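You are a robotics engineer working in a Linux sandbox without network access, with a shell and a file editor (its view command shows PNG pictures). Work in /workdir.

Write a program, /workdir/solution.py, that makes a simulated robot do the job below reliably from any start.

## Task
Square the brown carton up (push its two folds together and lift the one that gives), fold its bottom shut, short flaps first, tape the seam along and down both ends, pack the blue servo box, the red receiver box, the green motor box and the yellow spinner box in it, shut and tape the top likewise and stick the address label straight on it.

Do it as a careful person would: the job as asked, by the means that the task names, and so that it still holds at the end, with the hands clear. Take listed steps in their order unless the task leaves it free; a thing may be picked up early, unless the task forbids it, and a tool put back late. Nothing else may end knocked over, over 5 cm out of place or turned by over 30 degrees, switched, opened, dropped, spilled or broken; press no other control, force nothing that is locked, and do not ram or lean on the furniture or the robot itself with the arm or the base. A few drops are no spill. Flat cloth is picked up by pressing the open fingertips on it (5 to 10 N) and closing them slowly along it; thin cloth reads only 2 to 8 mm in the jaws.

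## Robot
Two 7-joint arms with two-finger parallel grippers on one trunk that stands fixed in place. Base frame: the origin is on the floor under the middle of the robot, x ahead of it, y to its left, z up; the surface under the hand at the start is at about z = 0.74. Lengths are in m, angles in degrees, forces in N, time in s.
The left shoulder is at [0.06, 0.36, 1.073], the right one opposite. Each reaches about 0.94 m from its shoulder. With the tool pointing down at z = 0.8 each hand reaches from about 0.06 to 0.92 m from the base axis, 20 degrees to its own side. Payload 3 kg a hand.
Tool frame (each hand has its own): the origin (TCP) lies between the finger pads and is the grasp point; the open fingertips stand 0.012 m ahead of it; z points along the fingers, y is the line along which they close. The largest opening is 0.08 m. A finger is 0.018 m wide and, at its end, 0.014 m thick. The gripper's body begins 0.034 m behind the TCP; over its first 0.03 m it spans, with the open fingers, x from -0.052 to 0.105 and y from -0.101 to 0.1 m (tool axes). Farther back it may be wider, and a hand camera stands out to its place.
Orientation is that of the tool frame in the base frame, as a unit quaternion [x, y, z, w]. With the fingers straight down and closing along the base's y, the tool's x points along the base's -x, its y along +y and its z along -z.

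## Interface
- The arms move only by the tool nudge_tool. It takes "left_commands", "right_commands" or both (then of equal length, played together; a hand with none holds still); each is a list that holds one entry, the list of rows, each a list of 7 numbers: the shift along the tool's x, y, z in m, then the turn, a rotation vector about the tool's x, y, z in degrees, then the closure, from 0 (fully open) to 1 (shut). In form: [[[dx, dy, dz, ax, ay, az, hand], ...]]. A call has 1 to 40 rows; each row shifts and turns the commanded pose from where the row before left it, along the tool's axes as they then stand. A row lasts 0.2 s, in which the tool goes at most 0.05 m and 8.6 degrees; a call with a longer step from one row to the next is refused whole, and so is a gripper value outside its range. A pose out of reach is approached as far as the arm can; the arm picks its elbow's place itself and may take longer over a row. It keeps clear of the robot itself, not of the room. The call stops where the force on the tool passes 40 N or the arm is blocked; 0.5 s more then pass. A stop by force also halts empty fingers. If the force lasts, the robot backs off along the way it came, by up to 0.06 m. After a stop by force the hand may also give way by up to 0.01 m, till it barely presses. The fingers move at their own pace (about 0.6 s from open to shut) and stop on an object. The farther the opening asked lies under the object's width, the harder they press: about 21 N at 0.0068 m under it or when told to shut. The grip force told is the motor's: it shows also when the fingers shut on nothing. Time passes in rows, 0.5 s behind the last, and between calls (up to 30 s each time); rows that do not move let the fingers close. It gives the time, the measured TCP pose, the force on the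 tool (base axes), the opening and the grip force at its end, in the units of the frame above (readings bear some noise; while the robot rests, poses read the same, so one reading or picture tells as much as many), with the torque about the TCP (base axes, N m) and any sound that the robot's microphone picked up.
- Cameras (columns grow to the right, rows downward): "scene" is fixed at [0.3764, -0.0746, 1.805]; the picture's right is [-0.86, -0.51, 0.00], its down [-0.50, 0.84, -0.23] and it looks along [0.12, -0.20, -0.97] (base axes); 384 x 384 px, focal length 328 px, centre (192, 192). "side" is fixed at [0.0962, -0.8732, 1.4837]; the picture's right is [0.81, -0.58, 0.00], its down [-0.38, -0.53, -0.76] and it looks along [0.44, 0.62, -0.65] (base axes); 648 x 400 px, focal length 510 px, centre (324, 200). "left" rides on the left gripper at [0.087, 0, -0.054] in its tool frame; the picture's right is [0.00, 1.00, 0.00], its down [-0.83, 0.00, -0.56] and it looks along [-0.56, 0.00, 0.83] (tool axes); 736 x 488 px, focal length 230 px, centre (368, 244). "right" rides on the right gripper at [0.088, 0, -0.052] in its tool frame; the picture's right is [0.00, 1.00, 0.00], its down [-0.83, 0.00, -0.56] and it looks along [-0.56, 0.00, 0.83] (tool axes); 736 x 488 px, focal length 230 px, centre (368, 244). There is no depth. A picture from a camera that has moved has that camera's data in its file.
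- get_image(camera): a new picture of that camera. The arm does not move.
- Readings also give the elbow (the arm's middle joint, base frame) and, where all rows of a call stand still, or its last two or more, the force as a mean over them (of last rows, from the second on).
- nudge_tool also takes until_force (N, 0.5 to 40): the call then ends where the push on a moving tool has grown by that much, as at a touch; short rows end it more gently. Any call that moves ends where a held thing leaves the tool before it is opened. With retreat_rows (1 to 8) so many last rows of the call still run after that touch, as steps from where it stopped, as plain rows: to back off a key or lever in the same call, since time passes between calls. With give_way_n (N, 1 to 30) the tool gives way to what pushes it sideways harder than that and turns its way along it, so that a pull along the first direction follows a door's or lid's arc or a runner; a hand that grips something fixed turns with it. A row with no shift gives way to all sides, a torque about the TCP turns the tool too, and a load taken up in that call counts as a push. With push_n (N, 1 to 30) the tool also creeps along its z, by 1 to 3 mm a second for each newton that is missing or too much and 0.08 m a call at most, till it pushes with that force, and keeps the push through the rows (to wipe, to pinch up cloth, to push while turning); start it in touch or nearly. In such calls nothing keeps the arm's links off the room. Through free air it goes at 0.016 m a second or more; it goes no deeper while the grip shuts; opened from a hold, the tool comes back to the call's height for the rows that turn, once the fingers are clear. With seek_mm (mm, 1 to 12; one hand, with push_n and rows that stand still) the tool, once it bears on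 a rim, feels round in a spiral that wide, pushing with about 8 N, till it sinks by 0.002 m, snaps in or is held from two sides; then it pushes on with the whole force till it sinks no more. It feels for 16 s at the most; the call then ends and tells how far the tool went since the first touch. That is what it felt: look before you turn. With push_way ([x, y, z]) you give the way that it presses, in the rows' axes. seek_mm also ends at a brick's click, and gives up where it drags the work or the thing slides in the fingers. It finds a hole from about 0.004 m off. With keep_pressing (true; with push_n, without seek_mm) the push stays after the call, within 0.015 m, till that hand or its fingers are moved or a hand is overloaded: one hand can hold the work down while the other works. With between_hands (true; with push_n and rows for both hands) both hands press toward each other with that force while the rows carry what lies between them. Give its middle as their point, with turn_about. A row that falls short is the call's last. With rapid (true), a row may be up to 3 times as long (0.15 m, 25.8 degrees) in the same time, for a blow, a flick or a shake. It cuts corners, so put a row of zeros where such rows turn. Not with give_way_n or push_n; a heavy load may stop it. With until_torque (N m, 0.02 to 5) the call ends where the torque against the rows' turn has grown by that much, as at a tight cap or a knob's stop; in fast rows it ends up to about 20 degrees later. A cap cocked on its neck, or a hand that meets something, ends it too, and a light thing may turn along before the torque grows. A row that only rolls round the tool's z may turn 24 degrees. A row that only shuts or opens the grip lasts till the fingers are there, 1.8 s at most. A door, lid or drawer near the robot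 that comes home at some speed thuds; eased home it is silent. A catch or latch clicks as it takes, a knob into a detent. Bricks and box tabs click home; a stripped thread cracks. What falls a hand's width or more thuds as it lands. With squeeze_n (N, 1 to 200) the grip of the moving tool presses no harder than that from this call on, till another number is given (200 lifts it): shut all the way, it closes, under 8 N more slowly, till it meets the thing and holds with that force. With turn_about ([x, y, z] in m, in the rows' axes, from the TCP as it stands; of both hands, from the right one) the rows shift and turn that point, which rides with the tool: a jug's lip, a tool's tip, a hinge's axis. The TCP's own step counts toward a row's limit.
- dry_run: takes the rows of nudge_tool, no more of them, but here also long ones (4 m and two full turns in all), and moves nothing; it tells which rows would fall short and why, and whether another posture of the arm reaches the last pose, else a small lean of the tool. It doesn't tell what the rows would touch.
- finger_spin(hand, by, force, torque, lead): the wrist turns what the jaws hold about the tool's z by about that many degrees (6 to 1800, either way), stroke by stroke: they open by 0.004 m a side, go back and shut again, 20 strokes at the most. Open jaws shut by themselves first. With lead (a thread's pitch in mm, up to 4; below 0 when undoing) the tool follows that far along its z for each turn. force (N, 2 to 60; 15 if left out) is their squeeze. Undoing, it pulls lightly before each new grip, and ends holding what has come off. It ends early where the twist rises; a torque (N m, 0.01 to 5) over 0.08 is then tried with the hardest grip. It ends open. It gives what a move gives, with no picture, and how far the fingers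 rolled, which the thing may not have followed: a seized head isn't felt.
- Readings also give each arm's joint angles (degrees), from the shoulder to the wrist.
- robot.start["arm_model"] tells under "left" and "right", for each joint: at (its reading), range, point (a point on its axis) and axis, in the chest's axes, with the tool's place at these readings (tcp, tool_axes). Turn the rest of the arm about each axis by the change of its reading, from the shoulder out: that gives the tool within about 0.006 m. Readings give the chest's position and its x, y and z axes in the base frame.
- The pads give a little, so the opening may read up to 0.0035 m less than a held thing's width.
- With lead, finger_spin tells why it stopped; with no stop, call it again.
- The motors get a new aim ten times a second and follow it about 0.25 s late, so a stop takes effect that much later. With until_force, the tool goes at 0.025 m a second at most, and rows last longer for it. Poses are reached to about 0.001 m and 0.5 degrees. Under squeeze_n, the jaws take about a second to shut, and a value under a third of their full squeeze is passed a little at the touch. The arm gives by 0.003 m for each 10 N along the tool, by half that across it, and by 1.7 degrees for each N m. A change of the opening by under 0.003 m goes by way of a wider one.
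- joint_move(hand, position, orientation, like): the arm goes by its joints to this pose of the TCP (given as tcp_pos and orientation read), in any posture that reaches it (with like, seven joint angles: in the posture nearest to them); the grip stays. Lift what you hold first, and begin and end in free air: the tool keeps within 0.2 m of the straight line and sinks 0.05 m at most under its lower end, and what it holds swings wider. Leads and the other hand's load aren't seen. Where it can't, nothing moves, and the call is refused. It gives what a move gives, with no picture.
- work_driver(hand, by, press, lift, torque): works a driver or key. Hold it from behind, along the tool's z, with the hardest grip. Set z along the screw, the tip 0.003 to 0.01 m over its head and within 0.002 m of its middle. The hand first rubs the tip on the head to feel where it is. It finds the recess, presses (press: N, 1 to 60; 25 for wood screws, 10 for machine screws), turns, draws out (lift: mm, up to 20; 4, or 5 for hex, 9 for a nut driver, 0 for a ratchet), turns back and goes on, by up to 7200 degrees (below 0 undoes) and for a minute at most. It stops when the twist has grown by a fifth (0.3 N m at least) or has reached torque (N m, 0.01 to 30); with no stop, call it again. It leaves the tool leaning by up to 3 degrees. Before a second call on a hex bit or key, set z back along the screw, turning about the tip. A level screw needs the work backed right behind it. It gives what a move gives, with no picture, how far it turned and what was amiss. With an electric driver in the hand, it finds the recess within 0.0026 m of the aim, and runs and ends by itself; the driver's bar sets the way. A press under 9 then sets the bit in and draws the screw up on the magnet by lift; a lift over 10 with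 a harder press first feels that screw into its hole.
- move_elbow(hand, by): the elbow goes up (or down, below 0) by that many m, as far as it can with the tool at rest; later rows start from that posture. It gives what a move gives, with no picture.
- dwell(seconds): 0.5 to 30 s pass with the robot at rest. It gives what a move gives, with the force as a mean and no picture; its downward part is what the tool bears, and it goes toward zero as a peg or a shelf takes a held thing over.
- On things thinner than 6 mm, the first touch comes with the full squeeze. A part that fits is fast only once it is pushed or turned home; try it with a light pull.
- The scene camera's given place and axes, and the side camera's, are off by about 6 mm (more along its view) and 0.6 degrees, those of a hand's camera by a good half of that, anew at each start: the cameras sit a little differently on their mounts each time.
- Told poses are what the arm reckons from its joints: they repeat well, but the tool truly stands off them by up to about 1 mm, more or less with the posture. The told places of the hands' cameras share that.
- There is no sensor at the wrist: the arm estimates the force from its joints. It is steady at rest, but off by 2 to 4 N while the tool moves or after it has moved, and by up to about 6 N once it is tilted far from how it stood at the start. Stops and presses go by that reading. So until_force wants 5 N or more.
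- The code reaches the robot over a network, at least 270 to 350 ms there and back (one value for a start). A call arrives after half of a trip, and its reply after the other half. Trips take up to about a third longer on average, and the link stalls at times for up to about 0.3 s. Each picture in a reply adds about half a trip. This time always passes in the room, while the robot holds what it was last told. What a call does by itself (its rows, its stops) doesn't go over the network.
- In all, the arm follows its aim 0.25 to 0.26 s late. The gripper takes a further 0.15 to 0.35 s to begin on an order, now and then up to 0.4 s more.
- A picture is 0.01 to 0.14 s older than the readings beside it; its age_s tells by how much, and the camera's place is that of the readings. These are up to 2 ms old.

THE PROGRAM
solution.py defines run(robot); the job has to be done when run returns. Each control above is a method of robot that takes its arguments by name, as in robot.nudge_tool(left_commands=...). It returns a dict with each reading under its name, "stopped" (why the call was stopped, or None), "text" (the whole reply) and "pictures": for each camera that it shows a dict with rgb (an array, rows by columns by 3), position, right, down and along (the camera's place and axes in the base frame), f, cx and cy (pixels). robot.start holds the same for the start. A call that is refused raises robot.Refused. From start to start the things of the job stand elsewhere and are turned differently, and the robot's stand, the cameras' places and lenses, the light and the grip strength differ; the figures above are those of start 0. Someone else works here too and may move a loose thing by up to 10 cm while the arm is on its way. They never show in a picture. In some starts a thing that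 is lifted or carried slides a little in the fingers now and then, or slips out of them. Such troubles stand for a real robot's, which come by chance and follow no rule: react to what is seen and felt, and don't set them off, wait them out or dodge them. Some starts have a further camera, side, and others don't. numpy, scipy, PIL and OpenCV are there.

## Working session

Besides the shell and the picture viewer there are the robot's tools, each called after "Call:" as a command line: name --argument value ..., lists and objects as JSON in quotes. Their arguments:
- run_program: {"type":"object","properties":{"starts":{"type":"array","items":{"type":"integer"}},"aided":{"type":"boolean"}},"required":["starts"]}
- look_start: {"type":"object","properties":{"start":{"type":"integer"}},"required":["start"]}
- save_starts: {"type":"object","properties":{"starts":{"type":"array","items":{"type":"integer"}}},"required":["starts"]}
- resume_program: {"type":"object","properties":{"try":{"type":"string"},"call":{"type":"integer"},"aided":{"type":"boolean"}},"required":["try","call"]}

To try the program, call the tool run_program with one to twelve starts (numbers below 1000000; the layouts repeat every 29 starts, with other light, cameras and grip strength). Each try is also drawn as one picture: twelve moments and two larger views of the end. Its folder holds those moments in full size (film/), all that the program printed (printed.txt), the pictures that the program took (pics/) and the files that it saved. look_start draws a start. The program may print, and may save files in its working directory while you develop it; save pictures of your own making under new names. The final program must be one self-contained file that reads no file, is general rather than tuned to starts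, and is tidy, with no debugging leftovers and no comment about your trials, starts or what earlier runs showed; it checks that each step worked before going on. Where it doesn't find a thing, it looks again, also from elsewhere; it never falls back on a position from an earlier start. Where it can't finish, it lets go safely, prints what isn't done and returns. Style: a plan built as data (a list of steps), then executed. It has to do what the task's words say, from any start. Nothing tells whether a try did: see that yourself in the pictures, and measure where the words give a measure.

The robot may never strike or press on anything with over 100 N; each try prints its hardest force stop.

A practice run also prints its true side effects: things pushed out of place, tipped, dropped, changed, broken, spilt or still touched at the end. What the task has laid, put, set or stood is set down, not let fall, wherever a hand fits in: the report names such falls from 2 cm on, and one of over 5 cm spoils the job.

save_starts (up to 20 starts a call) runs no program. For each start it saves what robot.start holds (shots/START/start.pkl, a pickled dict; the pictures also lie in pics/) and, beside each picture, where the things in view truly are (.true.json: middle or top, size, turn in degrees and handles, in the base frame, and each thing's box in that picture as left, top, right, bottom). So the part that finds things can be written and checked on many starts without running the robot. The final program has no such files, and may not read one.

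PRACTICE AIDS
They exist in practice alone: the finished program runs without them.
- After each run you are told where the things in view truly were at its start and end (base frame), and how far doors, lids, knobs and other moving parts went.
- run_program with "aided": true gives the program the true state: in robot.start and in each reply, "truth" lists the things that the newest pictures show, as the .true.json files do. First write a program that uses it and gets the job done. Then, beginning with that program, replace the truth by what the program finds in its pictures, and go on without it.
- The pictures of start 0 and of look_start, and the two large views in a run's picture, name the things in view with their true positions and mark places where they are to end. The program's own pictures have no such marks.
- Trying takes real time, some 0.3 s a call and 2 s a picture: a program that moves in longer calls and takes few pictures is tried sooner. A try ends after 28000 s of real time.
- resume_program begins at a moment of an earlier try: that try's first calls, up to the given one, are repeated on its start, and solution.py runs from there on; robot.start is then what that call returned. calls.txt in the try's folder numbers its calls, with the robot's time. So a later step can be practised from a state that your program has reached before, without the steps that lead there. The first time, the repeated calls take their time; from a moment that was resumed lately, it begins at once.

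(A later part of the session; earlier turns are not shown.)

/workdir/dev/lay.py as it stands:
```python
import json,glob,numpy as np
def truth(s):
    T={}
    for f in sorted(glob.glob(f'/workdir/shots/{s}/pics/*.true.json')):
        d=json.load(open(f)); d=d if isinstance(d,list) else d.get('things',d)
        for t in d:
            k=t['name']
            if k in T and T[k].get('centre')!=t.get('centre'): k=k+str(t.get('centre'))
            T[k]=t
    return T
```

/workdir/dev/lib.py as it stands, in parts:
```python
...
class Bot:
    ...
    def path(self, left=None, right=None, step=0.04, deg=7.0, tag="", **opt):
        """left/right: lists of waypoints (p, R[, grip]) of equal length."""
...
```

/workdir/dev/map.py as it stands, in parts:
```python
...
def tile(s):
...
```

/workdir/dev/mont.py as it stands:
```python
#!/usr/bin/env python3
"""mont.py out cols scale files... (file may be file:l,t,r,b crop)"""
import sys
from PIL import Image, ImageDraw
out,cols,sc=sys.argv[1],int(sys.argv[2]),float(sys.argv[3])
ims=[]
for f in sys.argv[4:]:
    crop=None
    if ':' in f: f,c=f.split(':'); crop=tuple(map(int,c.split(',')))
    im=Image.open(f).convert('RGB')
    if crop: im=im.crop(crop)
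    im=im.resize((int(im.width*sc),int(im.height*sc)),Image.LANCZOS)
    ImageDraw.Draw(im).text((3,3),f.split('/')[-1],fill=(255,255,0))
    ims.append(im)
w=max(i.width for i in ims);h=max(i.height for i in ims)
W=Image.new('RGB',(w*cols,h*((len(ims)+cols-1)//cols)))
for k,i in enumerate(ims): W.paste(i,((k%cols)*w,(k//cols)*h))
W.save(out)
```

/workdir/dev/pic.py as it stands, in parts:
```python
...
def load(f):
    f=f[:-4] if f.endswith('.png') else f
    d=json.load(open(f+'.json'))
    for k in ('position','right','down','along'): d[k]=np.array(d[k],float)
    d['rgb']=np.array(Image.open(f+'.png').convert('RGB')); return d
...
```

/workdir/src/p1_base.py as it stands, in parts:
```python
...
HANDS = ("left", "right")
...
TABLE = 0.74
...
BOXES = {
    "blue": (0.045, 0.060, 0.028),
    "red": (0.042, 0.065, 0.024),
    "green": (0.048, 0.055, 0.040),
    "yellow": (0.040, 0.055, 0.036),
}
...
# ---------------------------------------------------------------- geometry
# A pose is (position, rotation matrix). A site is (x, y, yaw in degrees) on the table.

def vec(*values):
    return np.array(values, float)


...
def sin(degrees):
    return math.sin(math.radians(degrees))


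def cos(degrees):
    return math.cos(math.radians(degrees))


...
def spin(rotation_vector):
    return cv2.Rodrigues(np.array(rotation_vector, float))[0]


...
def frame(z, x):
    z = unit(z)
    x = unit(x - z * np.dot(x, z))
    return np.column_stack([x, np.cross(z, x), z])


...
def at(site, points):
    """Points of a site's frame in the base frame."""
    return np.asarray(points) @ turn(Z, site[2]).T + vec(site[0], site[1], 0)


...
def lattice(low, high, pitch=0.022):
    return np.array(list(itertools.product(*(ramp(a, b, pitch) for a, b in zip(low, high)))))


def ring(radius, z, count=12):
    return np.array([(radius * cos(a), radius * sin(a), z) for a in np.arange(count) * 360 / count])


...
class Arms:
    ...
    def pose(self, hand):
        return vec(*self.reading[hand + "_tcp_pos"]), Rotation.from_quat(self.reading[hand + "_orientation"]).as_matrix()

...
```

Call:
run_program --starts '[0,4,25,27]'

```text
start 0: the program ran to its end; ended at 17 s after 12 calls; force stops 0; side effects: none; picture: runs/048_start0/film.png
truly, at the start (base frame, m): brown carton middle [0.53, -0.314, 0.742], turned -112.0 degrees; blue servo box middle [0.617, 0.014, 0.754], turned -11.0 degrees; brown carton inside top [0.488, -0.297, 0.818], turned -112.0 degrees; red receiver box middle [0.419, -0.001, 0.752], turned -63.0 degrees; green motor box middle [0.431, -0.121, 0.76], turned -125.0 degrees; yellow spinner box middle [0.526, -0.017, 0.758], turned 164.0 degrees; address label middle [0.74, -0.131, 0.815], turned -69.0 degrees; grey sock middle [0.561, 0.13, 0.769], its own corners (two of the hem, then the upper outer ends) [[0.535, 0.095, 0.745], [0.59, 0.147, 0.749], [0.548, 0.166, 0.75], [0.593, 0.171, 0.75]], the middle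 of its top edge [0.559, 0.091, 0.775], 21% lying open; grey sock middle [0.705, 0.126, 0.771], its own corners (two of the hem, then the upper outer ends) [[0.659, 0.146, 0.743], [0.695, 0.106, 0.754], [0.713, 0.134, 0.741], [0.73, 0.181, 0.742]], the middle of its top edge [0.713, 0.139, 0.83], 22% lying open; brown carton back wall middle [0.474, -0.453, 0.751], turned to 178.0 degrees (shut 90.0, open 0.0); brown carton right wall middle [0.463, -0.481, 0.744], turned to 2.0 degrees (shut 90.0, open 0.0); brown carton back bottom flap middle [0.391, -0.42, 0.751], turned to 0.0 degrees (shut 90.0, open 0.0); brown carton back top flap middle [0.556, -0.486, 0.751], turned to 0.0 degrees (shut 90.0, open 0.0); brown carton right bottom flap middle [0.384, -0.449, 0.744], turned to -0.0 degrees (shut 90.0, open 0.0); brown carton right top flap middle [0.541, -0.513, 0.744], turned to -0.0 degrees (shut 90.0, open 0.0); label feeder middle [0.764, -0.122, 0.777], turned -69.0 degrees
truly, at the end (base frame, m): brown carton middle [0.53, -0.314, 0.742], turned -112.0 degrees; blue servo box middle [0.617, 0.014, 0.754], turned -11.0 degrees; brown carton inside top [0.488, -0.297, 0.818], turned -112.0 degrees; red receiver box middle [0.419, -0.001, 0.752], turned -63.0 degrees; green motor box middle [0.431, -0.121, 0.76], turned -125.0 degrees; yellow spinner box middle [0.526, -0.017, 0.758], turned 164.0 degrees; address label middle [0.74, -0.131, 0.815], turned -69.0 degrees; red tape gun middle [0.632, -0.641, 0.769], turned 7.0 degrees; grey sock middle [0.561, 0.13, 0.769], its own corners (two of the hem, then the upper outer ends) [[0.535, 0.095, 0.745], [0.59, 0.147, 0.749], [0.548, 0.166, 0.75], [0.593, 0.171, 0.75]], the middle of its top edge [0.559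, 0.091, 0.775], 21% lying open; brown carton back top flap middle [0.556, -0.486, 0.751], turned to 0.0 degrees (shut 90.0, open 0.0); brown carton right top flap middle [0.541, -0.513, 0.744], turned to -0.0 degrees (shut 90.0, open 0.0); grey sock middle [0.705, 0.126, 0.771], its own corners (two of the hem, then the upper outer ends) [[0.659, 0.146, 0.743], [0.695, 0.106, 0.754], [0.713, 0.134, 0.741], [0.73, 0.181, 0.742]], the middle of its top edge [0.713, 0.139, 0.83], 22% lying open; brown carton back wall middle [0.474, -0.453, 0.751], turned to 178.0 degrees (shut 90.0, open 0.0); brown carton right wall middle [0.463, -0.481, 0.744], turned to 2.0 degrees (shut 90.0, open 0.0); label feeder middle [0.764, -0.122, 0.777], turned -69.0 degrees; yellow polishing cloth middle [0.383, 0.151, 0.763], its own corners [[0.462, 0.175, 0.743], [0.442, 0.101, 0.75], [0.401, 0.096, 0.741], [0.357, 0.234, 0.742]], 22% lying open
truly, parts that move: brown carton back wall turns from 90 (shut) to 0 (open) degrees: 178 at the start, 178 to 178 on the way, 178 at the end; brown carton right wall turns from 90 (shut) to 0 (open) degrees: 2 at the start, 2 to 2 on the way, 2 at the end; brown carton back bottom flap turns from 90 (shut) to 0 (open) degrees: 0 at the start, 0 to 0 on the way, 0 at the end; brown carton back top flap turns from 90 (shut) to 0 (open) degrees: 0 at the start, 0 to 0 on the way, 0 at the end; brown carton right bottom flap turns from 90 (shut) to 0 (open) degrees: -0 at the start, -0 to -0 on the way, -0 at the end; brown carton right top flap turns from 90 (shut) to 0 (open) degrees: -0 at the start, -0 to -0 on the way, -0 at the end; brown carton front top flap turns from 90 (shut) to 0 (open) degrees: 0 at the start, 0 to 0 on the way, 0 at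 the end
['stopped', 'text', 'taken', 'pictures'] 15.7 [[16.8, 12.9, 17.8, 102.7, -0.6, 62.7, -55.9], [-16.9, 2.8, -5.8, 115.0, 2.6, 63.0, -113.8]]

start 4: the program ran to its end; ended at 19 s after 12 calls; force stops 0; side effects: none; picture: runs/048_start4/film.png
truly, at the start (base frame, m): blue servo box middle [0.671, -0.114, 0.754], turned 22.0 degrees; brown carton inside top [0.49, -0.384, 0.818], turned -77.0 degrees; red receiver box middle [0.479, -0.192, 0.752], turned -135.0 degrees; green motor box middle [0.59, -0.209, 0.76], turned 124.0 degrees; yellow spinner box middle [0.547, -0.111, 0.758], turned -78.0 degrees; address label middle [0.767, -0.169, 0.815], turned -92.0 degrees; brown carton left bottom flap middle [0.444, -0.364, 0.748], turned to 0.0 degrees (shut 90.0, open 0.0); brown carton front bottom flap middle [0.447, -0.394, 0.742], turned to 0.0 degrees (shut 90.0, open 0.0); brown carton back bottom flap middle [0.481, -0.54, 0.751], turned to 0.0 degrees (shut 90.0, open 0.0); brown carton left wall middle [0.527, -0.345, 0.748], turned to 2.0 degrees (shut 90.0, open 0.0); brown carton back wall middle [0.568, -0.52, 0.751], turned to 178.0 degrees (shut 90.0, open 0.0); red terry cloth middle [0.627, 0.204, 0.76], its own corners [[0.617, 0.229, 0.743], [0.731, 0.228, 0.743], [0.74, 0.2, 0.743], [0.545, 0.27, 0.743]], 26% lying open
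truly, at the end (base frame, m): brown carton middle [0.534, -0.374, 0.742], turned -77.0 degrees; blue servo box middle [0.671, -0.114, 0.754], turned 22.0 degrees; brown carton inside top [0.49, -0.384, 0.818], turned -77.0 degrees; red receiver box middle [0.479, -0.192, 0.752], turned -135.0 degrees; green motor box middle [0.59, -0.209, 0.76], turned 124.0 degrees; yellow spinner box middle [0.547, -0.111, 0.758], turned -78.0 degrees; address label middle [0.767, -0.169, 0.815], turned -92.0 degrees; grey sock middle [0.561, 0.03, 0.769], its own corners (two of the hem, then the upper outer ends) [[0.535, -0.005, 0.745], [0.59, 0.047, 0.749], [0.548, 0.066, 0.75], [0.593, 0.071, 0.75]], the middle of its top edge [0.559, -0.009, 0.775], 21% lying open; brown carton back wall middle [0.568, -0.52, 0.751], turned to 178.0 degrees (shut 90.0, open 0.0); grey sock middle [0.705, 0.026, 0.771], its own corners (two of the hem, then the upper outer ends) [[0.659, 0.046, 0.743], [0.695, 0.006, 0.754], [0.713, 0.034, 0.741], [0.73, 0.081, 0.742]], the middle of its top edge [0.713, 0.039, 0.83], 22% lying open; red tape gun middle [0.608, -0.72, 0.769], turned 32.0 degrees; brown carton back top flap middle [0.654, -0.5, 0.751], turned to 0.0 degrees (shut 90.0, open 0.0); brown carton back bottom flap middle [0.481, -0.54, 0.751], turned to 0.0 degrees (shut 90.0, open 0.0); yellow polishing cloth middle [0.383, 0.051, 0.763], its own corners [[0.463, 0.075, 0.743], [0.442, 0.001, 0.75], [0.402, -0.004, 0.741], [0.357, 0.134, 0.742]], 22% lying open; red terry cloth middle [0.627, 0.204, 0.76], its own corners [[0.617, 0.229, 0.743], [0.731, 0.228, 0.743], [0.74, 0.2, 0.743], [0.545, 0.27, 0.743]], 26% lying open; brown carton front top flap middle [0.62, -0.354, 0.742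], turned to 0.0 degrees (shut 90.0, open 0.0)
truly, parts that move: brown carton left bottom flap turns from 90 (shut) to 0 (open) degrees: 0 at the start, 0 to 0 on the way, 0 at the end; brown carton front bottom flap turns from 90 (shut) to 0 (open) degrees: 0 at the start, 0 to 0 on the way, 0 at the end; brown carton back bottom flap turns from 90 (shut) to 0 (open) degrees: 0 at the start, 0 to 0 on the way, 0 at the end; brown carton left wall turns from 90 (shut) to 0 (open) degrees: 2 at the start, 2 to 2 on the way, 2 at the end; brown carton back wall turns from 90 (shut) to 0 (open) degrees: 178 at the start, 178 to 178 on the way, 178 at the end; brown carton back top flap turns from 90 (shut) to 0 (open) degrees: 0 at the start, 0 to 0 on the way, 0 at the end; brown carton front top flap turns from 90 (shut) to 0 (open) degrees: 0 at the start, 0 to 0 on the way, 0 at the end
['stopped', 'text', 'taken', 'pictures'] 17.6 [[2.5, 14.6, 33.7, 102.6, -5.4, 62.9, -52.9], [-15.2, 2.9, -7.5, 114.9, 2.5, 63.1, -113.7]]

start 25: the program ran to its end; ended at 17 s after 12 calls; force stops 0; side effects: none; picture: runs/048_start25/film.png
truly, at the start (base frame, m): brown carton middle [0.734, -0.263, 0.742], turned -77.0 degrees; blue servo box middle [0.561, -0.169, 0.754], turned -17.0 degrees; brown carton inside top [0.691, -0.274, 0.818], turned -77.0 degrees; red receiver box middle [0.734, -0.078, 0.752], turned 61.0 degrees; green motor box middle [0.646, -0.105, 0.76], turned 180.0 degrees; yellow spinner box middle [0.823, 0.005, 0.758], turned 123.0 degrees; address label middle [0.877, -0.129, 0.815], turned -72.0 degrees; brown carton back bottom flap middle [0.682, -0.43, 0.751], turned to 0.0 degrees (shut 90.0, open 0.0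); yellow polishing cloth middle [0.483, 0.151, 0.763], its own corners [[0.562, 0.175, 0.743], [0.542, 0.101, 0.75], [0.501, 0.096, 0.741], [0.457, 0.234, 0.742]], 22% lying open; brown carton front bottom flap middle [0.648, -0.284, 0.742], turned to 0.0 degrees (shut 90.0, open 0.0); brown carton left bottom flap middle [0.645, -0.253, 0.748], turned to 0.0 degrees (shut 90.0, open 0.0); brown carton back wall middle [0.769, -0.409, 0.751], turned to 178.0 degrees (shut 90.0, open 0.0); brown carton left wall middle [0.727, -0.234, 0.748], turned to 2.0 degrees (shut 90.0, open 0.0); grey sock middle [0.661, 0.13, 0.769], its own corners (two of the hem, then the upper outer ends) [[0.635, 0.095, 0.745], [0.69, 0.147, 0.749], [0.648, 0.166, 0.75], [0.693, 0.171, 0.75]], the middle of its top edge [0.659, 0.091, 0.775], 21% lying open; brown carton back top flap middle [0.855, -0.389, 0.751], turned to 0.0 degrees (shut 90.0, open 0.0); red tape gun middle [0.704, -0.701, 0.769], turned -2.0 degrees
truly, at the end (base frame, m): brown carton middle [0.734, -0.263, 0.742], turned -77.0 degrees; blue servo box middle [0.561, -0.169, 0.754], turned -17.0 degrees; brown carton inside top [0.691, -0.274, 0.818], turned -77.0 degrees; red receiver box middle [0.734, -0.078, 0.752], turned 61.0 degrees; green motor box middle [0.646, -0.105, 0.76], turned 180.0 degrees; yellow spinner box middle [0.823, 0.005, 0.758], turned 123.0 degrees; address label middle [0.877, -0.129, 0.815], turned -72.0 degrees; grey sock middle [0.661, 0.13, 0.769], its own corners (two of the hem, then the upper outer ends) [[0.635, 0.095, 0.745], [0.69, 0.147, 0.749], [0.648, 0.166, 0.75], [0.693, 0.171, 0.75]], the middle of its top edge [0.659, 0.091, 0.775], 21% lying open; yellow polishing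 cloth middle [0.483, 0.151, 0.763], its own corners [[0.562, 0.175, 0.743], [0.542, 0.101, 0.75], [0.501, 0.096, 0.741], [0.457, 0.234, 0.742]], 22% lying open; red tape gun middle [0.704, -0.701, 0.769], turned -2.0 degrees; brown carton right bottom flap middle [0.693, -0.458, 0.744], turned to -0.0 degrees (shut 90.0, open 0.0); brown carton back bottom flap middle [0.682, -0.43, 0.751], turned to 0.0 degrees (shut 90.0, open 0.0); grey sock middle [0.805, 0.126, 0.771], its own corners (two of the hem, then the upper outer ends) [[0.759, 0.146, 0.743], [0.795, 0.106, 0.754], [0.813, 0.134, 0.741], [0.83, 0.181, 0.742]], the middle of its top edge [0.813, 0.139, 0.83], 22% lying open; brown carton right wall middle [0.776, -0.439, 0.744], turned to 2.0 degrees (shut 90.0, open 0.0); brown carton back wall middle [0.769, -0.409, 0.751], turned to 178.0 degrees (shut 90.0, open 0.0); brown carton left bottom flap middle [0.645, -0.253, 0.748], turned to 0.0 degrees (shut 90.0, open 0.0)
truly, parts that move: brown carton back bottom flap turns from 90 (shut) to 0 (open) degrees: 0 at the start, 0 to 0 on the way, 0 at the end; brown carton front bottom flap turns from 90 (shut) to 0 (open) degrees: 0 at the start, 0 to 0 on the way, 0 at the end; brown carton left bottom flap turns from 90 (shut) to 0 (open) degrees: 0 at the start, 0 to 0 on the way, 0 at the end; brown carton back wall turns from 90 (shut) to 0 (open) degrees: 178 at the start, 178 to 178 on the way, 178 at the end; brown carton left wall turns from 90 (shut) to 0 (open) degrees: 2 at the start, 2 to 2 on the way, 2 at the end; brown carton back top flap turns from 90 (shut) to 0 (open) degrees: 0 at the start, 0 to 0 on the way, 0 at the end; brown carton right bottom flap turns from 90 (shut) to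 0 (open) degrees: -0 at the start, -0 to -0 on the way, -0 at the end; brown carton right wall turns from 90 (shut) to 0 (open) degrees: 2 at the start, 2 to 2 on the way, 2 at the end
['stopped', 'text', 'taken', 'pictures'] 15.6 [[21.1, 12.6, 13.0, 102.7, 0.8, 62.7, -56.8], [-14.6, 2.7, -8.2, 115.1, 2.9, 62.8, -114.1]]

start 27: the program ran to its end; ended at 17 s after 12 calls; force stops 0; side effects: none; picture: runs/048_start27/film.png
truly, at the start (base frame, m): brown carton middle [0.507, -0.287, 0.742], turned -83.0 degrees; blue servo box middle [0.55, -0.107, 0.754], turned 169.0 degrees; brown carton inside top [0.463, -0.292, 0.818], turned -83.0 degrees; red receiver box middle [0.779, 0.005, 0.752], turned 6.0 degrees; green motor box middle [0.655, -0.074, 0.76], turned -168.0 degrees; yellow spinner box middle [0.458, -0.037, 0.758], turned -170.0 degrees; address label middle [0.774, -0.12, 0.815], turned -97.0 degrees; brown carton left bottom flap middle [0.419, -0.266, 0.748], turned to 0.0 degrees (shut 90.0, open 0.0); brown carton front bottom flap middle [0.419, -0.297, 0.742], turned to 0.0 degrees (shut 90.0, open 0.0); brown carton left wall middle [0.504, -0.257, 0.748], turned to 2.0 degrees (shut 90.0, open 0.0); brown carton back bottom flap middle [0.436, -0.446, 0.751], turned to 0.0 degrees (shut 90.0, open 0.0); grey sock middle [0.561, 0.13, 0.769], its own corners (two of the hem, then the upper outer ends) [[0.535, 0.095, 0.745], [0.59, 0.147, 0.749], [0.548, 0.166, 0.75], [0.593, 0.171, 0.75]], the middle of its top edge [0.559, 0.091, 0.775], 21% lying open; brown carton back wall middle [0.524, -0.435, 0.751], turned to 178.0 degrees (shut 90.0, open 0.0); brown carton right bottom flap middle [0.443, -0.475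, 0.744], turned to -0.0 degrees (shut 90.0, open 0.0); brown carton left top flap middle [0.588, -0.247, 0.748], turned to 0.0 degrees (shut 90.0, open 0.0); yellow polishing cloth middle [0.383, 0.151, 0.763], its own corners [[0.462, 0.175, 0.743], [0.442, 0.101, 0.75], [0.401, 0.096, 0.741], [0.357, 0.234, 0.742]], 22% lying open
truly, at the end (base frame, m): brown carton middle [0.507, -0.287, 0.742], turned -83.0 degrees; blue servo box middle [0.55, -0.107, 0.754], turned 169.0 degrees; brown carton inside top [0.463, -0.292, 0.818], turned -83.0 degrees; red receiver box middle [0.779, 0.005, 0.752], turned 6.0 degrees; green motor box middle [0.655, -0.074, 0.76], turned -168.0 degrees; yellow spinner box middle [0.458, -0.037, 0.758], turned -170.0 degrees; address label middle [0.774, -0.12, 0.815], turned -97.0 degrees; red tape gun middle [0.566, -0.613, 0.769], turned -5.0 degrees; grey sock middle [0.561, 0.13, 0.769], its own corners (two of the hem, then the upper outer ends) [[0.535, 0.095, 0.745], [0.59, 0.147, 0.749], [0.548, 0.166, 0.75], [0.593, 0.171, 0.75]], the middle of its top edge [0.559, 0.091, 0.775], 21% lying open; brown carton right wall middle [0.528, -0.466, 0.744], turned to 2.0 degrees (shut 90.0, open 0.0); grey sock middle [0.705, 0.126, 0.771], its own corners (two of the hem, then the upper outer ends) [[0.659, 0.146, 0.743], [0.695, 0.106, 0.754], [0.713, 0.134, 0.741], [0.73, 0.181, 0.742]], the middle of its top edge [0.713, 0.139, 0.83], 22% lying open; brown carton right top flap middle [0.612, -0.456, 0.744], turned to -0.0 degrees (shut 90.0, open 0.0); brown carton back wall middle [0.524, -0.435, 0.751], turned to 178.0 degrees (shut 90.0, open 0.0); brown carton back top flap middle [0.612, -0.425, 0.751], turned to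 0.0 degrees (shut 90.0, open 0.0); brown carton right bottom flap middle [0.443, -0.475, 0.744], turned to -0.0 degrees (shut 90.0, open 0.0); brown carton back bottom flap middle [0.436, -0.446, 0.751], turned to 0.0 degrees (shut 90.0, open 0.0)
truly, parts that move: brown carton left bottom flap turns from 90 (shut) to 0 (open) degrees: 0 at the start, 0 to 0 on the way, 0 at the end; brown carton front bottom flap turns from 90 (shut) to 0 (open) degrees: 0 at the start, 0 to 0 on the way, 0 at the end; brown carton left wall turns from 90 (shut) to 0 (open) degrees: 2 at the start, 2 to 2 on the way, 2 at the end; brown carton back bottom flap turns from 90 (shut) to 0 (open) degrees: 0 at the start, 0 to 0 on the way, 0 at the end; brown carton back wall turns from 90 (shut) to 0 (open) degrees: 178 at the start, 178 to 178 on the way, 178 at the end; brown carton right bottom flap turns from 90 (shut) to 0 (open) degrees: -0 at the start, -0 to -0 on the way, -0 at the end; brown carton left top flap turns from 90 (shut) to 0 (open) degrees: 0 at the start, 0 to 0 on the way, 0 at the end; brown carton right wall turns from 90 (shut) to 0 (open) degrees: 2 at the start, 2 to 2 on the way, 2 at the end
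['stopped', 'text', 'taken', 'pictures'] 16.1 [[19.2, 12.8, 15.1, 102.6, 0.2, 62.7, -56.5], [-9.5, 2.7, -13.4, 115.1, 3.2, 62.9, -114.2]]
```

```bash
cd /workdir; ls runs/048_start4 runs/048_start4/pics; python3 dev/mont.py /tmp/a.png 4 0.62 $(ls runs/048_start4/pics/*_left.png | tail -4) $(ls runs/048_start4/pics/*_right.png | tail -4) $(ls runs/048_start25/pics/*_left.png| tail -4) $(ls runs/048_start27/pics/*_right.png| tail -4)
```

```text
runs/048_start4:
calls.txt
film
film.png
pics
printed.txt
solution.py
survey.pkl

runs/048_start4/pics:
000_left.json
000_left.png
000_right.json
000_right.png
000_scene.json
000_scene.png
000_side.json
000_side.png
003_left.json
003_left.png
004_right.json
004_right.png
006_left.json
006_left.png
007_right.json
007_right.png
010_left.json
010_left.png
011_right.json
011_right.png
013_left.json
013_left.png
014_right.json
014_right.png
```

View /tmp/a.png

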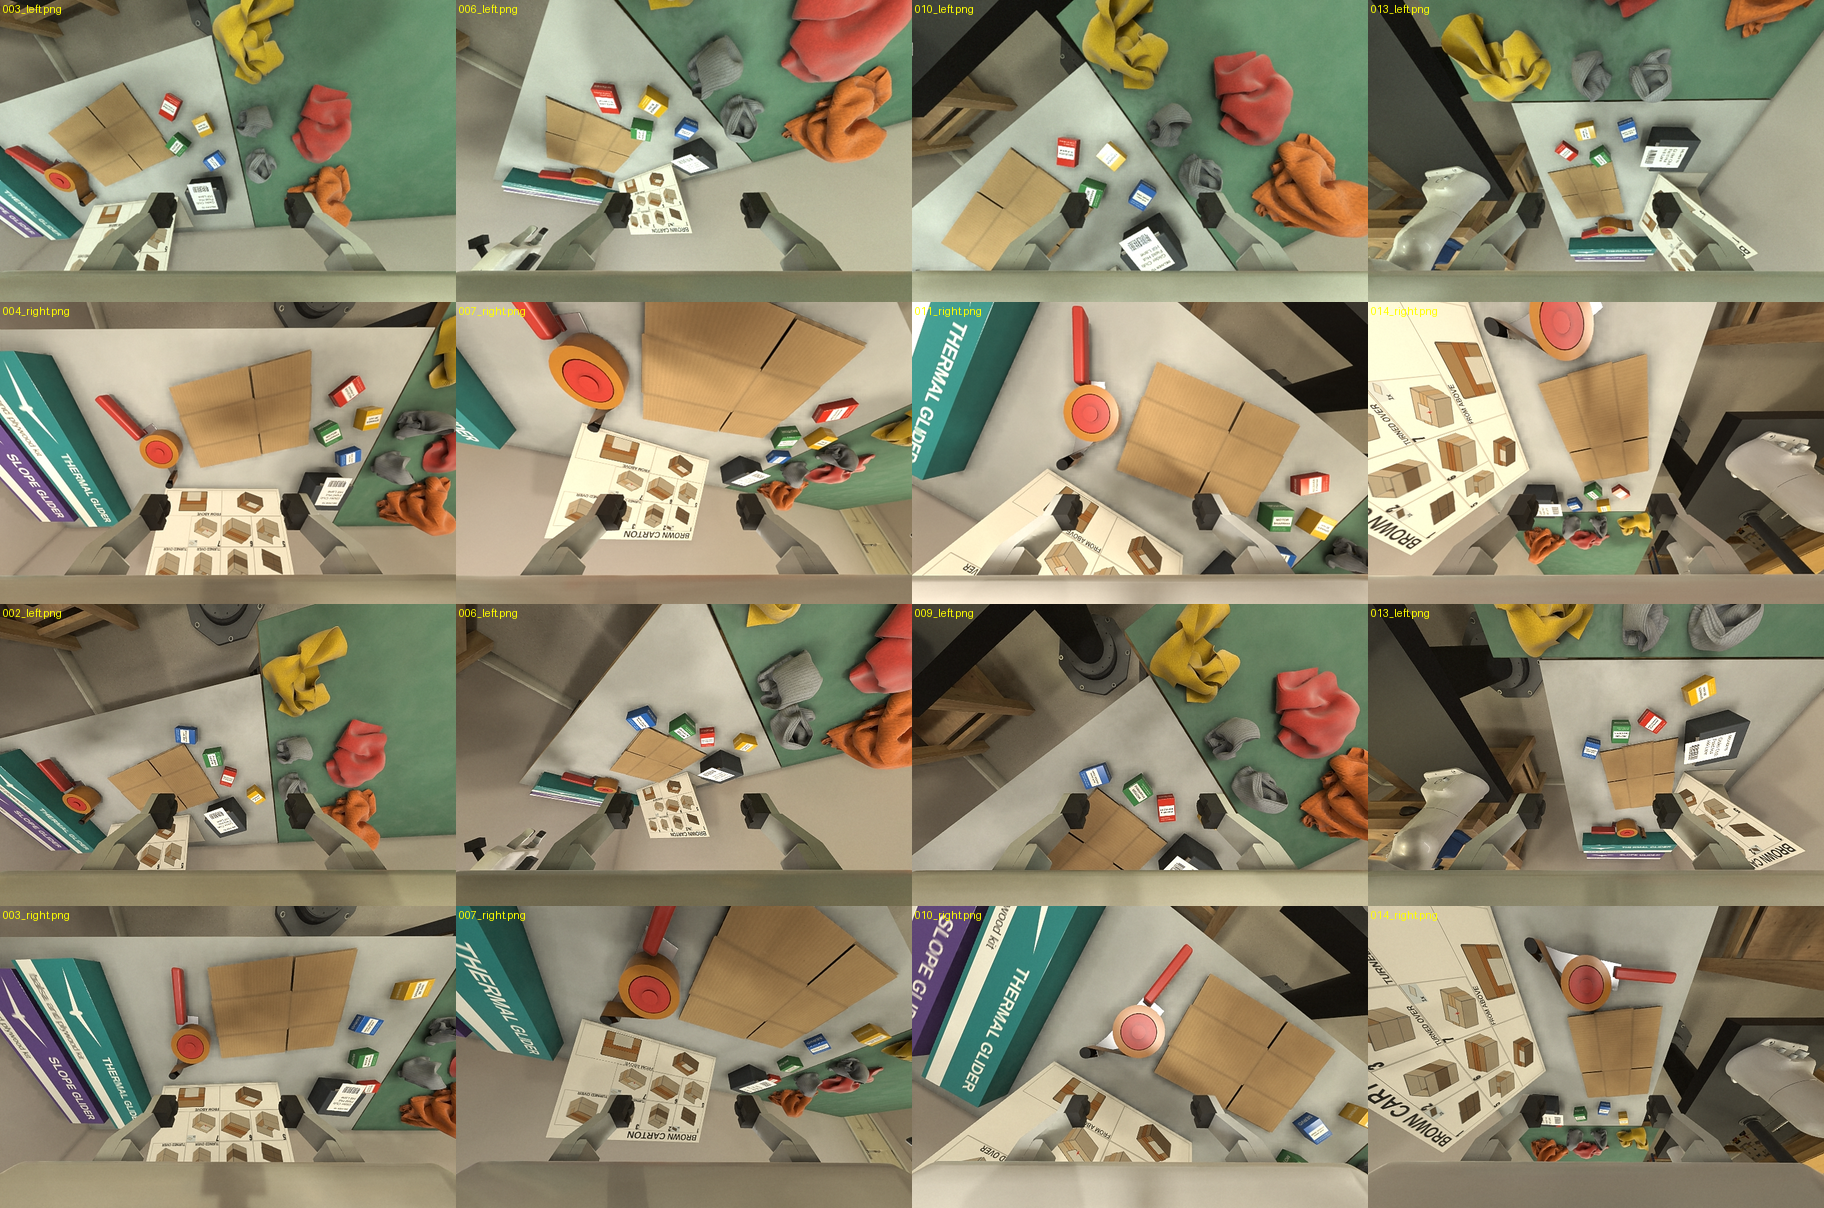

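```bash
cd /workdir/src && cat > p2_vision.py <<'EOF'

# ---------------------------------------------------------------- seeing

CAMERA_AT, CAMERA_AXES = vec(0.087, 0, -0.053), frame(vec(-0.561, 0, 0.828), Y)


def view(eye, target, azimuth):
    """The hand's pose that aims its camera at the target, the picture's right along the azimuth."""
    R = frame(vec(*target) - eye, vec(cos(azimuth), sin(azimuth), 0)) @ CAMERA_AXES.T
    return vec(*eye) - R @ CAMERA_AT, R


def rise(values, low, high):
    return np.clip((values - low) / (high - low), 0, 1)


class Picture:
    """What a hand's camera saw, and from where."""

    def __init__(self, hand, shot, pose, opening):
        self.hand, self.rgb = hand, np.asarray(shot["rgb"], np.float32)
        self.told = vec(*shot["position"]), np.column_stack([shot["right"], shot["down"], shot["along"]])
        self.eye, self.axes = self.told
        self.focal, self.centre = shot["f"], vec(shot["cx"], shot["cy"]) - 0.5
        self.free = 1 - self.covered(pose, opening)
        self.white, self.tones = None, {}

    def covered(self, pose, opening):
        """Where the hand's own fingers and body may show."""
        mask = np.zeros(self.rgb.shape[:2], np.uint8)
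        parts = [lattice((-0.014, side * (opening / 2 - 0.006), -0.034), (0.014, side * (opening / 2 + 0.034), 0.018), 1)
                 for side in (-1, 1)] + [lattice((-0.05, -0.12, -0.06), (0.037, 0.12, -0.029), 1)]
        for part in parts:
            cv2.fillConvexPoly(mask, cv2.convexHull(self.project(part @ pose[1].T + pose[0]).astype(np.int32)), 1)
        return mask

    def correct(self, mount):
        """Apply the camera's offset and turn on its mount, both in its own axes."""
        self.eye, self.axes = self.told[0] + self.told[1] @ mount[:3], self.told[1] @ spin(mount[3:])

    def project(self, points):
        local = (points - self.eye) @ self.axes
        return np.clip(self.centre + self.focal * local[..., :2] / np.maximum(local[..., 2:], 0.005), -5000, 5000)

    def rays(self, pixels):
        rays = np.concatenate([(pixels - self.centre) / self.focal, np.ones(pixels.shape[:-1] + (1,))], -1) @ self.axes.T
        return rays / np.linalg.norm(rays, axis=-1, keepdims=True)

    @staticmethod
    def read(image, pixels):
        flat = pixels.reshape(-1, 2).astype(np.float32)
        padded = np.pad(flat, ((0, -len(flat) % 1024), (0, 0))).reshape(-1, 1024, 2)
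        values = cv2.remap(image, padded, None, cv2.INTER_LINEAR, borderValue=0).reshape(-1, *image.shape[2:])
        return values[:len(flat)].reshape(pixels.shape[:-1] + image.shape[2:])


def plane(xs, ys, z):
    return np.stack(np.broadcast_arrays(xs[:, None], ys[None, :], z), -1)


def match_features(pictures):
    """Pixels that show the same spot in two pictures: (first, second, its pixels, the other's)."""
    pitch, low, sift = 0.001, vec(0.25, -1.0), cv2.SIFT_create(2500, contrastThreshold=0.02)
    grid, features = plane(np.arange(low[0], 1.1, pitch), np.arange(low[1], 0.45, pitch), TABLE + 0.03), []
    for picture in pictures:
        pixels = picture.project(grid)
        grey = picture.read(picture.rgb.mean(axis=2), pixels).astype(np.uint8)
        usable = (picture.read(picture.free, pixels) > 0) & (np.linalg.norm(grid - picture.eye, axis=-1) < 0.6)
        keys, codes = sift.detectAndCompute(grey, cv2.erode(usable.astype(np.uint8), np.ones((13, 13))))
        spots = np.array([(low[0] + key.pt[1] * pitch, low[1] + key.pt[0] * pitch, TABLE + 0.03) for key in keys])
        features.append((picture.project(spots), codes) if len(keys) > 1 else None)
    matches = []
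    for i, j in itertools.combinations(range(len(pictures)), 2):
        if features[i] and features[j]:
            good = [(a.queryIdx, a.trainIdx) for a, b in cv2.BFMatcher().knnMatch(features[i][1], features[j][1], k=2)
                    if a.distance < 0.75 * b.distance]
            if good:
                first, second = np.array(good).T
                matches.append((pictures[i], pictures[j], features[i][0][first], features[j][0][second]))
    return matches


def calibrate(pictures):
    """How each camera sits on its mount: so that the rays to the same spots meet."""
    matches = match_features(pictures)
    spread = np.tile(vec(0.003, 0.003, 0.003, 0.006, 0.006, 0.006), 2)

    def misses(mounts):
        for picture in pictures:
            picture.correct(mounts.reshape(2, 6)[HANDS.index(picture.hand)])
        gaps = [np.zeros(0)]
        for first, second, here, there in matches:
            across = np.cross(first.rays(here), second.rays(there))
            gaps.append(across @ (second.eye - first.eye) / np.linalg.norm(across, axis=1))
        return np.concatenate(gaps)

    mounts = np.zeros(12)
    for tolerance in (0.005, 0.002, 0.001, 0.0006):
        near = np.abs(misses(mounts)) < 3 * tolerance
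        mounts = least_squares(lambda m: np.concatenate([misses(m)[near] / tolerance, m / spread]),
                               mounts, x_scale=spread, loss="soft_l1").x
    G=misses(mounts); print(len(G), near.sum(), 'rms mm', np.std(G[near])*1000, [(pictures.index(a),pictures.index(b),len(h)) for a,b,h,t in matches if len(h)>25])
    return dict(zip(HANDS, mounts.reshape(2, 6)))
EOF
cat p1_base.py p2_vision.py > /tmp/w/v.py; cd /tmp/w; cat > cal.py <<'EOF'
from v import *
import pickle,time,sys
np.set_printoptions(precision=2,suppress=True)
for s in (0,4,25,27):
    S=pickle.load(open(f'/workdir/runs/048_start{s}/survey.pkl','rb'))
    P=[Picture(o['hand'],o['shot'],o['pose'],0.08) for o in S]
    t=time.time(); m=calibrate(P)
    for h in HANDS:
        print(s,h,m[h][:3]*1000,np.degrees(m[h][3:]),round(time.time()-t,1))
        # finger pads as an outside check
        Q=[p for p in P if p.hand==h]; o=[o for o in S if o['hand']==h][0]
        g=np.max([p.rgb.mean(2)/np.median(p.rgb) for p in Q],0)
        out=[]
        for side in (-1,1):
            pt=o['pose'][0]+o['pose'][1]@vec(0.004,side*0.044,0.002)
            uv=Q[0].project(pt); u,v=uv.astype(int)
            w=(g[v-60:v+60,u-50:u+50]<0.5); n,l,st,c=cv2.connectedComponentsWithStats(w.astype(np.uint8)); k=1+np.argmax(st[1:,4])
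            cen=c[k]+(u-50,v-60)
            Q[0].correct(np.zeros(6)); raw=Q[0].project(pt); Q[0].correct(m[h])
            out+=[cen-raw,cen-uv]
        print('    pad raw',out[0],out[2],' corrected',out[1],out[3])
EOF
python3 cal.py
```

```text
1111 503 rms mm 0.6505837840237291 [(0, 2, 66), (0, 4, 86), (0, 5, 30), (0, 6, 55), (1, 2, 44), (1, 3, 64), (1, 4, 50), (1, 5, 49), (1, 7, 26), (2, 3, 30), (2, 4, 71), (2, 5, 36), (2, 6, 48), (3, 4, 32), (3, 5, 67), (3, 7, 27), (4, 5, 42), (4, 6, 77), (5, 6, 44), (5, 7, 32)]
0 left [ 0.92 -0.18 -3.01] [-0.11  0.05  0.21] 3.4
    pad raw [ 0.7  -2.06] [-9.76 -1.72]  corrected [-0.7   0.55] [-3.98  1.78]
0 right [ 3.42  6.12 -6.81] [ 0.09 -0.08 -0.06] 3.5
    pad raw [  3.73 -18.39] [-14.57 -23.29]  corrected [3.73 2.6 ] [ 0.68 -2.62]
1381 522 rms mm 0.7024842989527698 [(0, 1, 54), (0, 2, 70), (0, 3, 35), (0, 4, 83), (0, 5, 44), (0, 6, 71), (1, 2, 46), (1, 3, 99), (1, 4, 43), (1, 5, 83), (1, 6, 49), (1, 7, 51), (2, 3, 37), (2, 4, 59), (2, 5, 34), (2, 6, 50), (2, 7, 35), (3, 4, 36), (3, 5, 52), (3, 7, 58), (4, 5, 46), (4, 6, 65), (4, 7, 33), (5, 7, 58)]
4 left [ 0.23  0.22 -0.54] [ 0.08 -0.46  0.18] 3.6
    pad raw [8.89 1.75] [4.57 1.41]  corrected [6.27 2.48] [3.15 2.13]
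4 right [1.55 1.32 1.34] [ 0.02 -0.06  0.21] 3.7
    pad raw [-5.13 -1.12] [-4.96 -5.18]  corrected [-0.18  0.37] [-3.3  -2.93]
1179 388 rms mm 0.6510051412613284 [(0, 1, 61), (0, 2, 85), (0, 3, 43), (0, 4, 105), (0, 6, 69), (1, 2, 38), (1, 3, 58), (1, 4, 26), (1, 5, 29), (1, 6, 29), (2, 3, 37), (2, 4, 82), (2, 6, 73), (3, 5, 67), (4, 5, 26), (4, 6, 66), (4, 7, 30), (5, 7, 49), (6, 7, 39)]
25 left [-2.15  2.86 -0.42] [-0.15  0.03 -0.03] 3.3
    pad raw [  9.59 -10.27] [-0.16 -7.63]  corrected [ 3.84 -1.98] [-4.67  0.59]
25 right [0.93 1.04 8.69] [-0.08 -0.18  0.15] 3.4
    pad raw [-13.36   7.5 ] [3.47 5.46]  corrected [-0.6   0.86] [-6.7  -0.86]
1295 510 rms mm 0.6911177563796392 [(0, 2, 67), (0, 4, 85), (0, 6, 55), (1, 2, 47), (1, 3, 75), (1, 4, 52), (1, 5, 80), (1, 6, 36), (1, 7, 65), (2, 3, 27), (2, 4, 69), (2, 5, 29), (2, 6, 56), (3, 4, 41), (3, 5, 109), (3, 7, 44), (4, 5, 35), (4, 6, 55), (5, 6, 29), (5, 7, 89)]
27 left [2.73 3.24 4.07] [ 0.26 -0.07 -0.19] 3.8
    pad raw [-8.59 -1.55] [-2.49 -0.17]  corrected [3.78 1.76] [-0.67  2.28]
27 right [ 0.56  0.46 -7.52] [ 0.22 -0.25 -0.12] 3.9
    pad raw [10.95 -8.07] [-10.02 -11.06]  corrected [ 2.96 -0.46] [-1.46 -4.23]
```

```bash
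cd /tmp/w; cat > col.py <<'EOF'
from v import *
import pickle,sys
sys.path.insert(0,'/workdir/dev')
from lay import truth
import matplotlib
EOF
python3 -c "import matplotlib" 2>&1 | tail -1
cat > col.py <<'EOF'
from v import *
import pickle,sys
sys.path.insert(0,'/workdir/dev')
from lay import truth
np.set_printoptions(precision=2,suppress=True)
D={}
W=[]
canvas=np.full((900,1000,3),40,np.uint8)
for s in range(29):
    S=pickle.load(open(f'/workdir/shots/{s}/start.pkl','rb')); T=truth(s)
    for h in HANDS:
        p=Picture(h,S['pictures'][h],(vec(*S[h+'_tcp_pos']),Rotation.from_quat(S[h+'_orientation']).as_matrix()),0.08)
        def get(P):
            uv=p.project(P); ok=p.read(p.free,uv)>0
            return p.read(p.rgb,uv)[ok]
        c=get(plane(np.arange(0.5,0.78,0.005),np.arange(-0.75,-0.05,0.005),TABLE).reshape(-1,3))
        L=np.log(c+4); ch=np.c_[L[:,0]-L[:,1],L[:,1]-L[:,2]]
        k=(np.abs(ch)<0.25).all(1)&(c.mean(1)>70)
        if k.sum()<50: print('few',s,h); continue
        w=np.median(c[k],0); W.append(w)
        def add(n,P):
            c=get(P)
            if len(c)<5: return
            L=np.log((c+4)/(w+4)); m=np.median(np.c_[L[:,0]-L[:,1],L[:,1]-L[:,2],L.mean(1)],0); D.setdefault(n,[]).append(m)
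        t=T['brown carton']; add('card',at((*t['centre'][:2],t['yaw']),lattice((-0.08,-0.1,0.75),(0.2,0.1,0.75),0.01)))
        for n,d in BOXES.items():
            t=[v for k,v in T.items() if k.startswith(n) and k.endswith('box')]
            if not t: continue
            t=t[0]; P=at((*t['centre'][:2],t['yaw']),lattice((-d[0]/2,-d[1]/2,TABLE),(d[0]/2,d[1]/2,TABLE+d[2]),0.004))
            c=get(P)
            if len(c)<100: continue
            L=np.log((c+4)/(w+4)); f=np.c_[L[:,0]-L[:,1],L[:,1]-L[:,2],L.mean(1)]
            sat=np.hypot(f[:,0],f[:,1])>0.3
            if sat.sum()>30: D.setdefault(n,[]).append(np.median(f[sat],0))
            for x,cc in zip(f[::7],c[::7]): cv2.circle(canvas,(int(400+x[0]*250),int(600-x[1]*250)),1,tuple(map(int,cc[::-1])),-1)
        if 'address label' in T:
            t=T['address label']; add('label',at((*t['centre'][:2],t['yaw']),lattice((-0.03,-0.05,0.815),(0.03,0.05,0.815),0.004)))
            add('feeder',at((*t['centre'][:2],t['yaw']),lattice((-0.05,0.065,0.815),(0.05,0.08,0.815),0.004)))
        if 'red tape gun' in T:
            t=T['red tape gun']; g=(*t['centre'][:2],t['yaw'])
            add('roll',at(g,ring(0.047,0.795,30)+vec(0.035,0.008,0))); add('core',at(g,ring(0.025,0.798,30)+vec(0.035,0.008,0))); add('handle',at(g,lattice((-0.14,-0.018,0.775),(-0.04,-0.016,0.775),0.004)))
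        add('green table',lattice((0.45,0.33,0.74),(0.8,0.4,0.74),0.01)); add('floor',lattice((0.24,-0.6,0.74),(0.3,-0.2,0.74),0.01))
        add('leaflet',lattice((0.92,-0.55,0.9),(0.95,-0.35,0.9),0.005))
for n,v in D.items():
    v=np.array(v); print(f'{n:12s}',len(v),'med',np.median(v,0),'lo',np.percentile(v,4,0),'hi',np.percentile(v,96,0))
W=np.array(W); print(W.min(0),W.max(0),np.log(W[:,0]/W[:,1]).min(),np.log(W[:,0]/W[:,1]).max(),np.log(W[:,1]/W[:,2]).min(),np.log(W[:,1]/W[:,2]).max())
for k in np.arange(-1.5,2.5,0.5):
    cv2.line(canvas,(int(400+k*250),0),(int(400+k*250),900),(90,90,90)); cv2.line(canvas,(0,int(600-k*250)),(1000,int(600-k*250)),(90,90,90))
cv2.imwrite('/tmp/a.png',canvas)
EOF
python3 col.py
```

```text
ModuleNotFoundError: No module named 'matplotlib'Traceback (most recent call last):
  File "/tmp/w/col.py", line 25, in <module>
    t=T['brown carton']; add('card',at((*t['centre'][:2],t['yaw']),lattice((-0.08,-0.1,0.75),(0.2,0.1,0.75),0.01)))
      ~^^^^^^^^^^^^^^^^
KeyError: 'brown carton'
```

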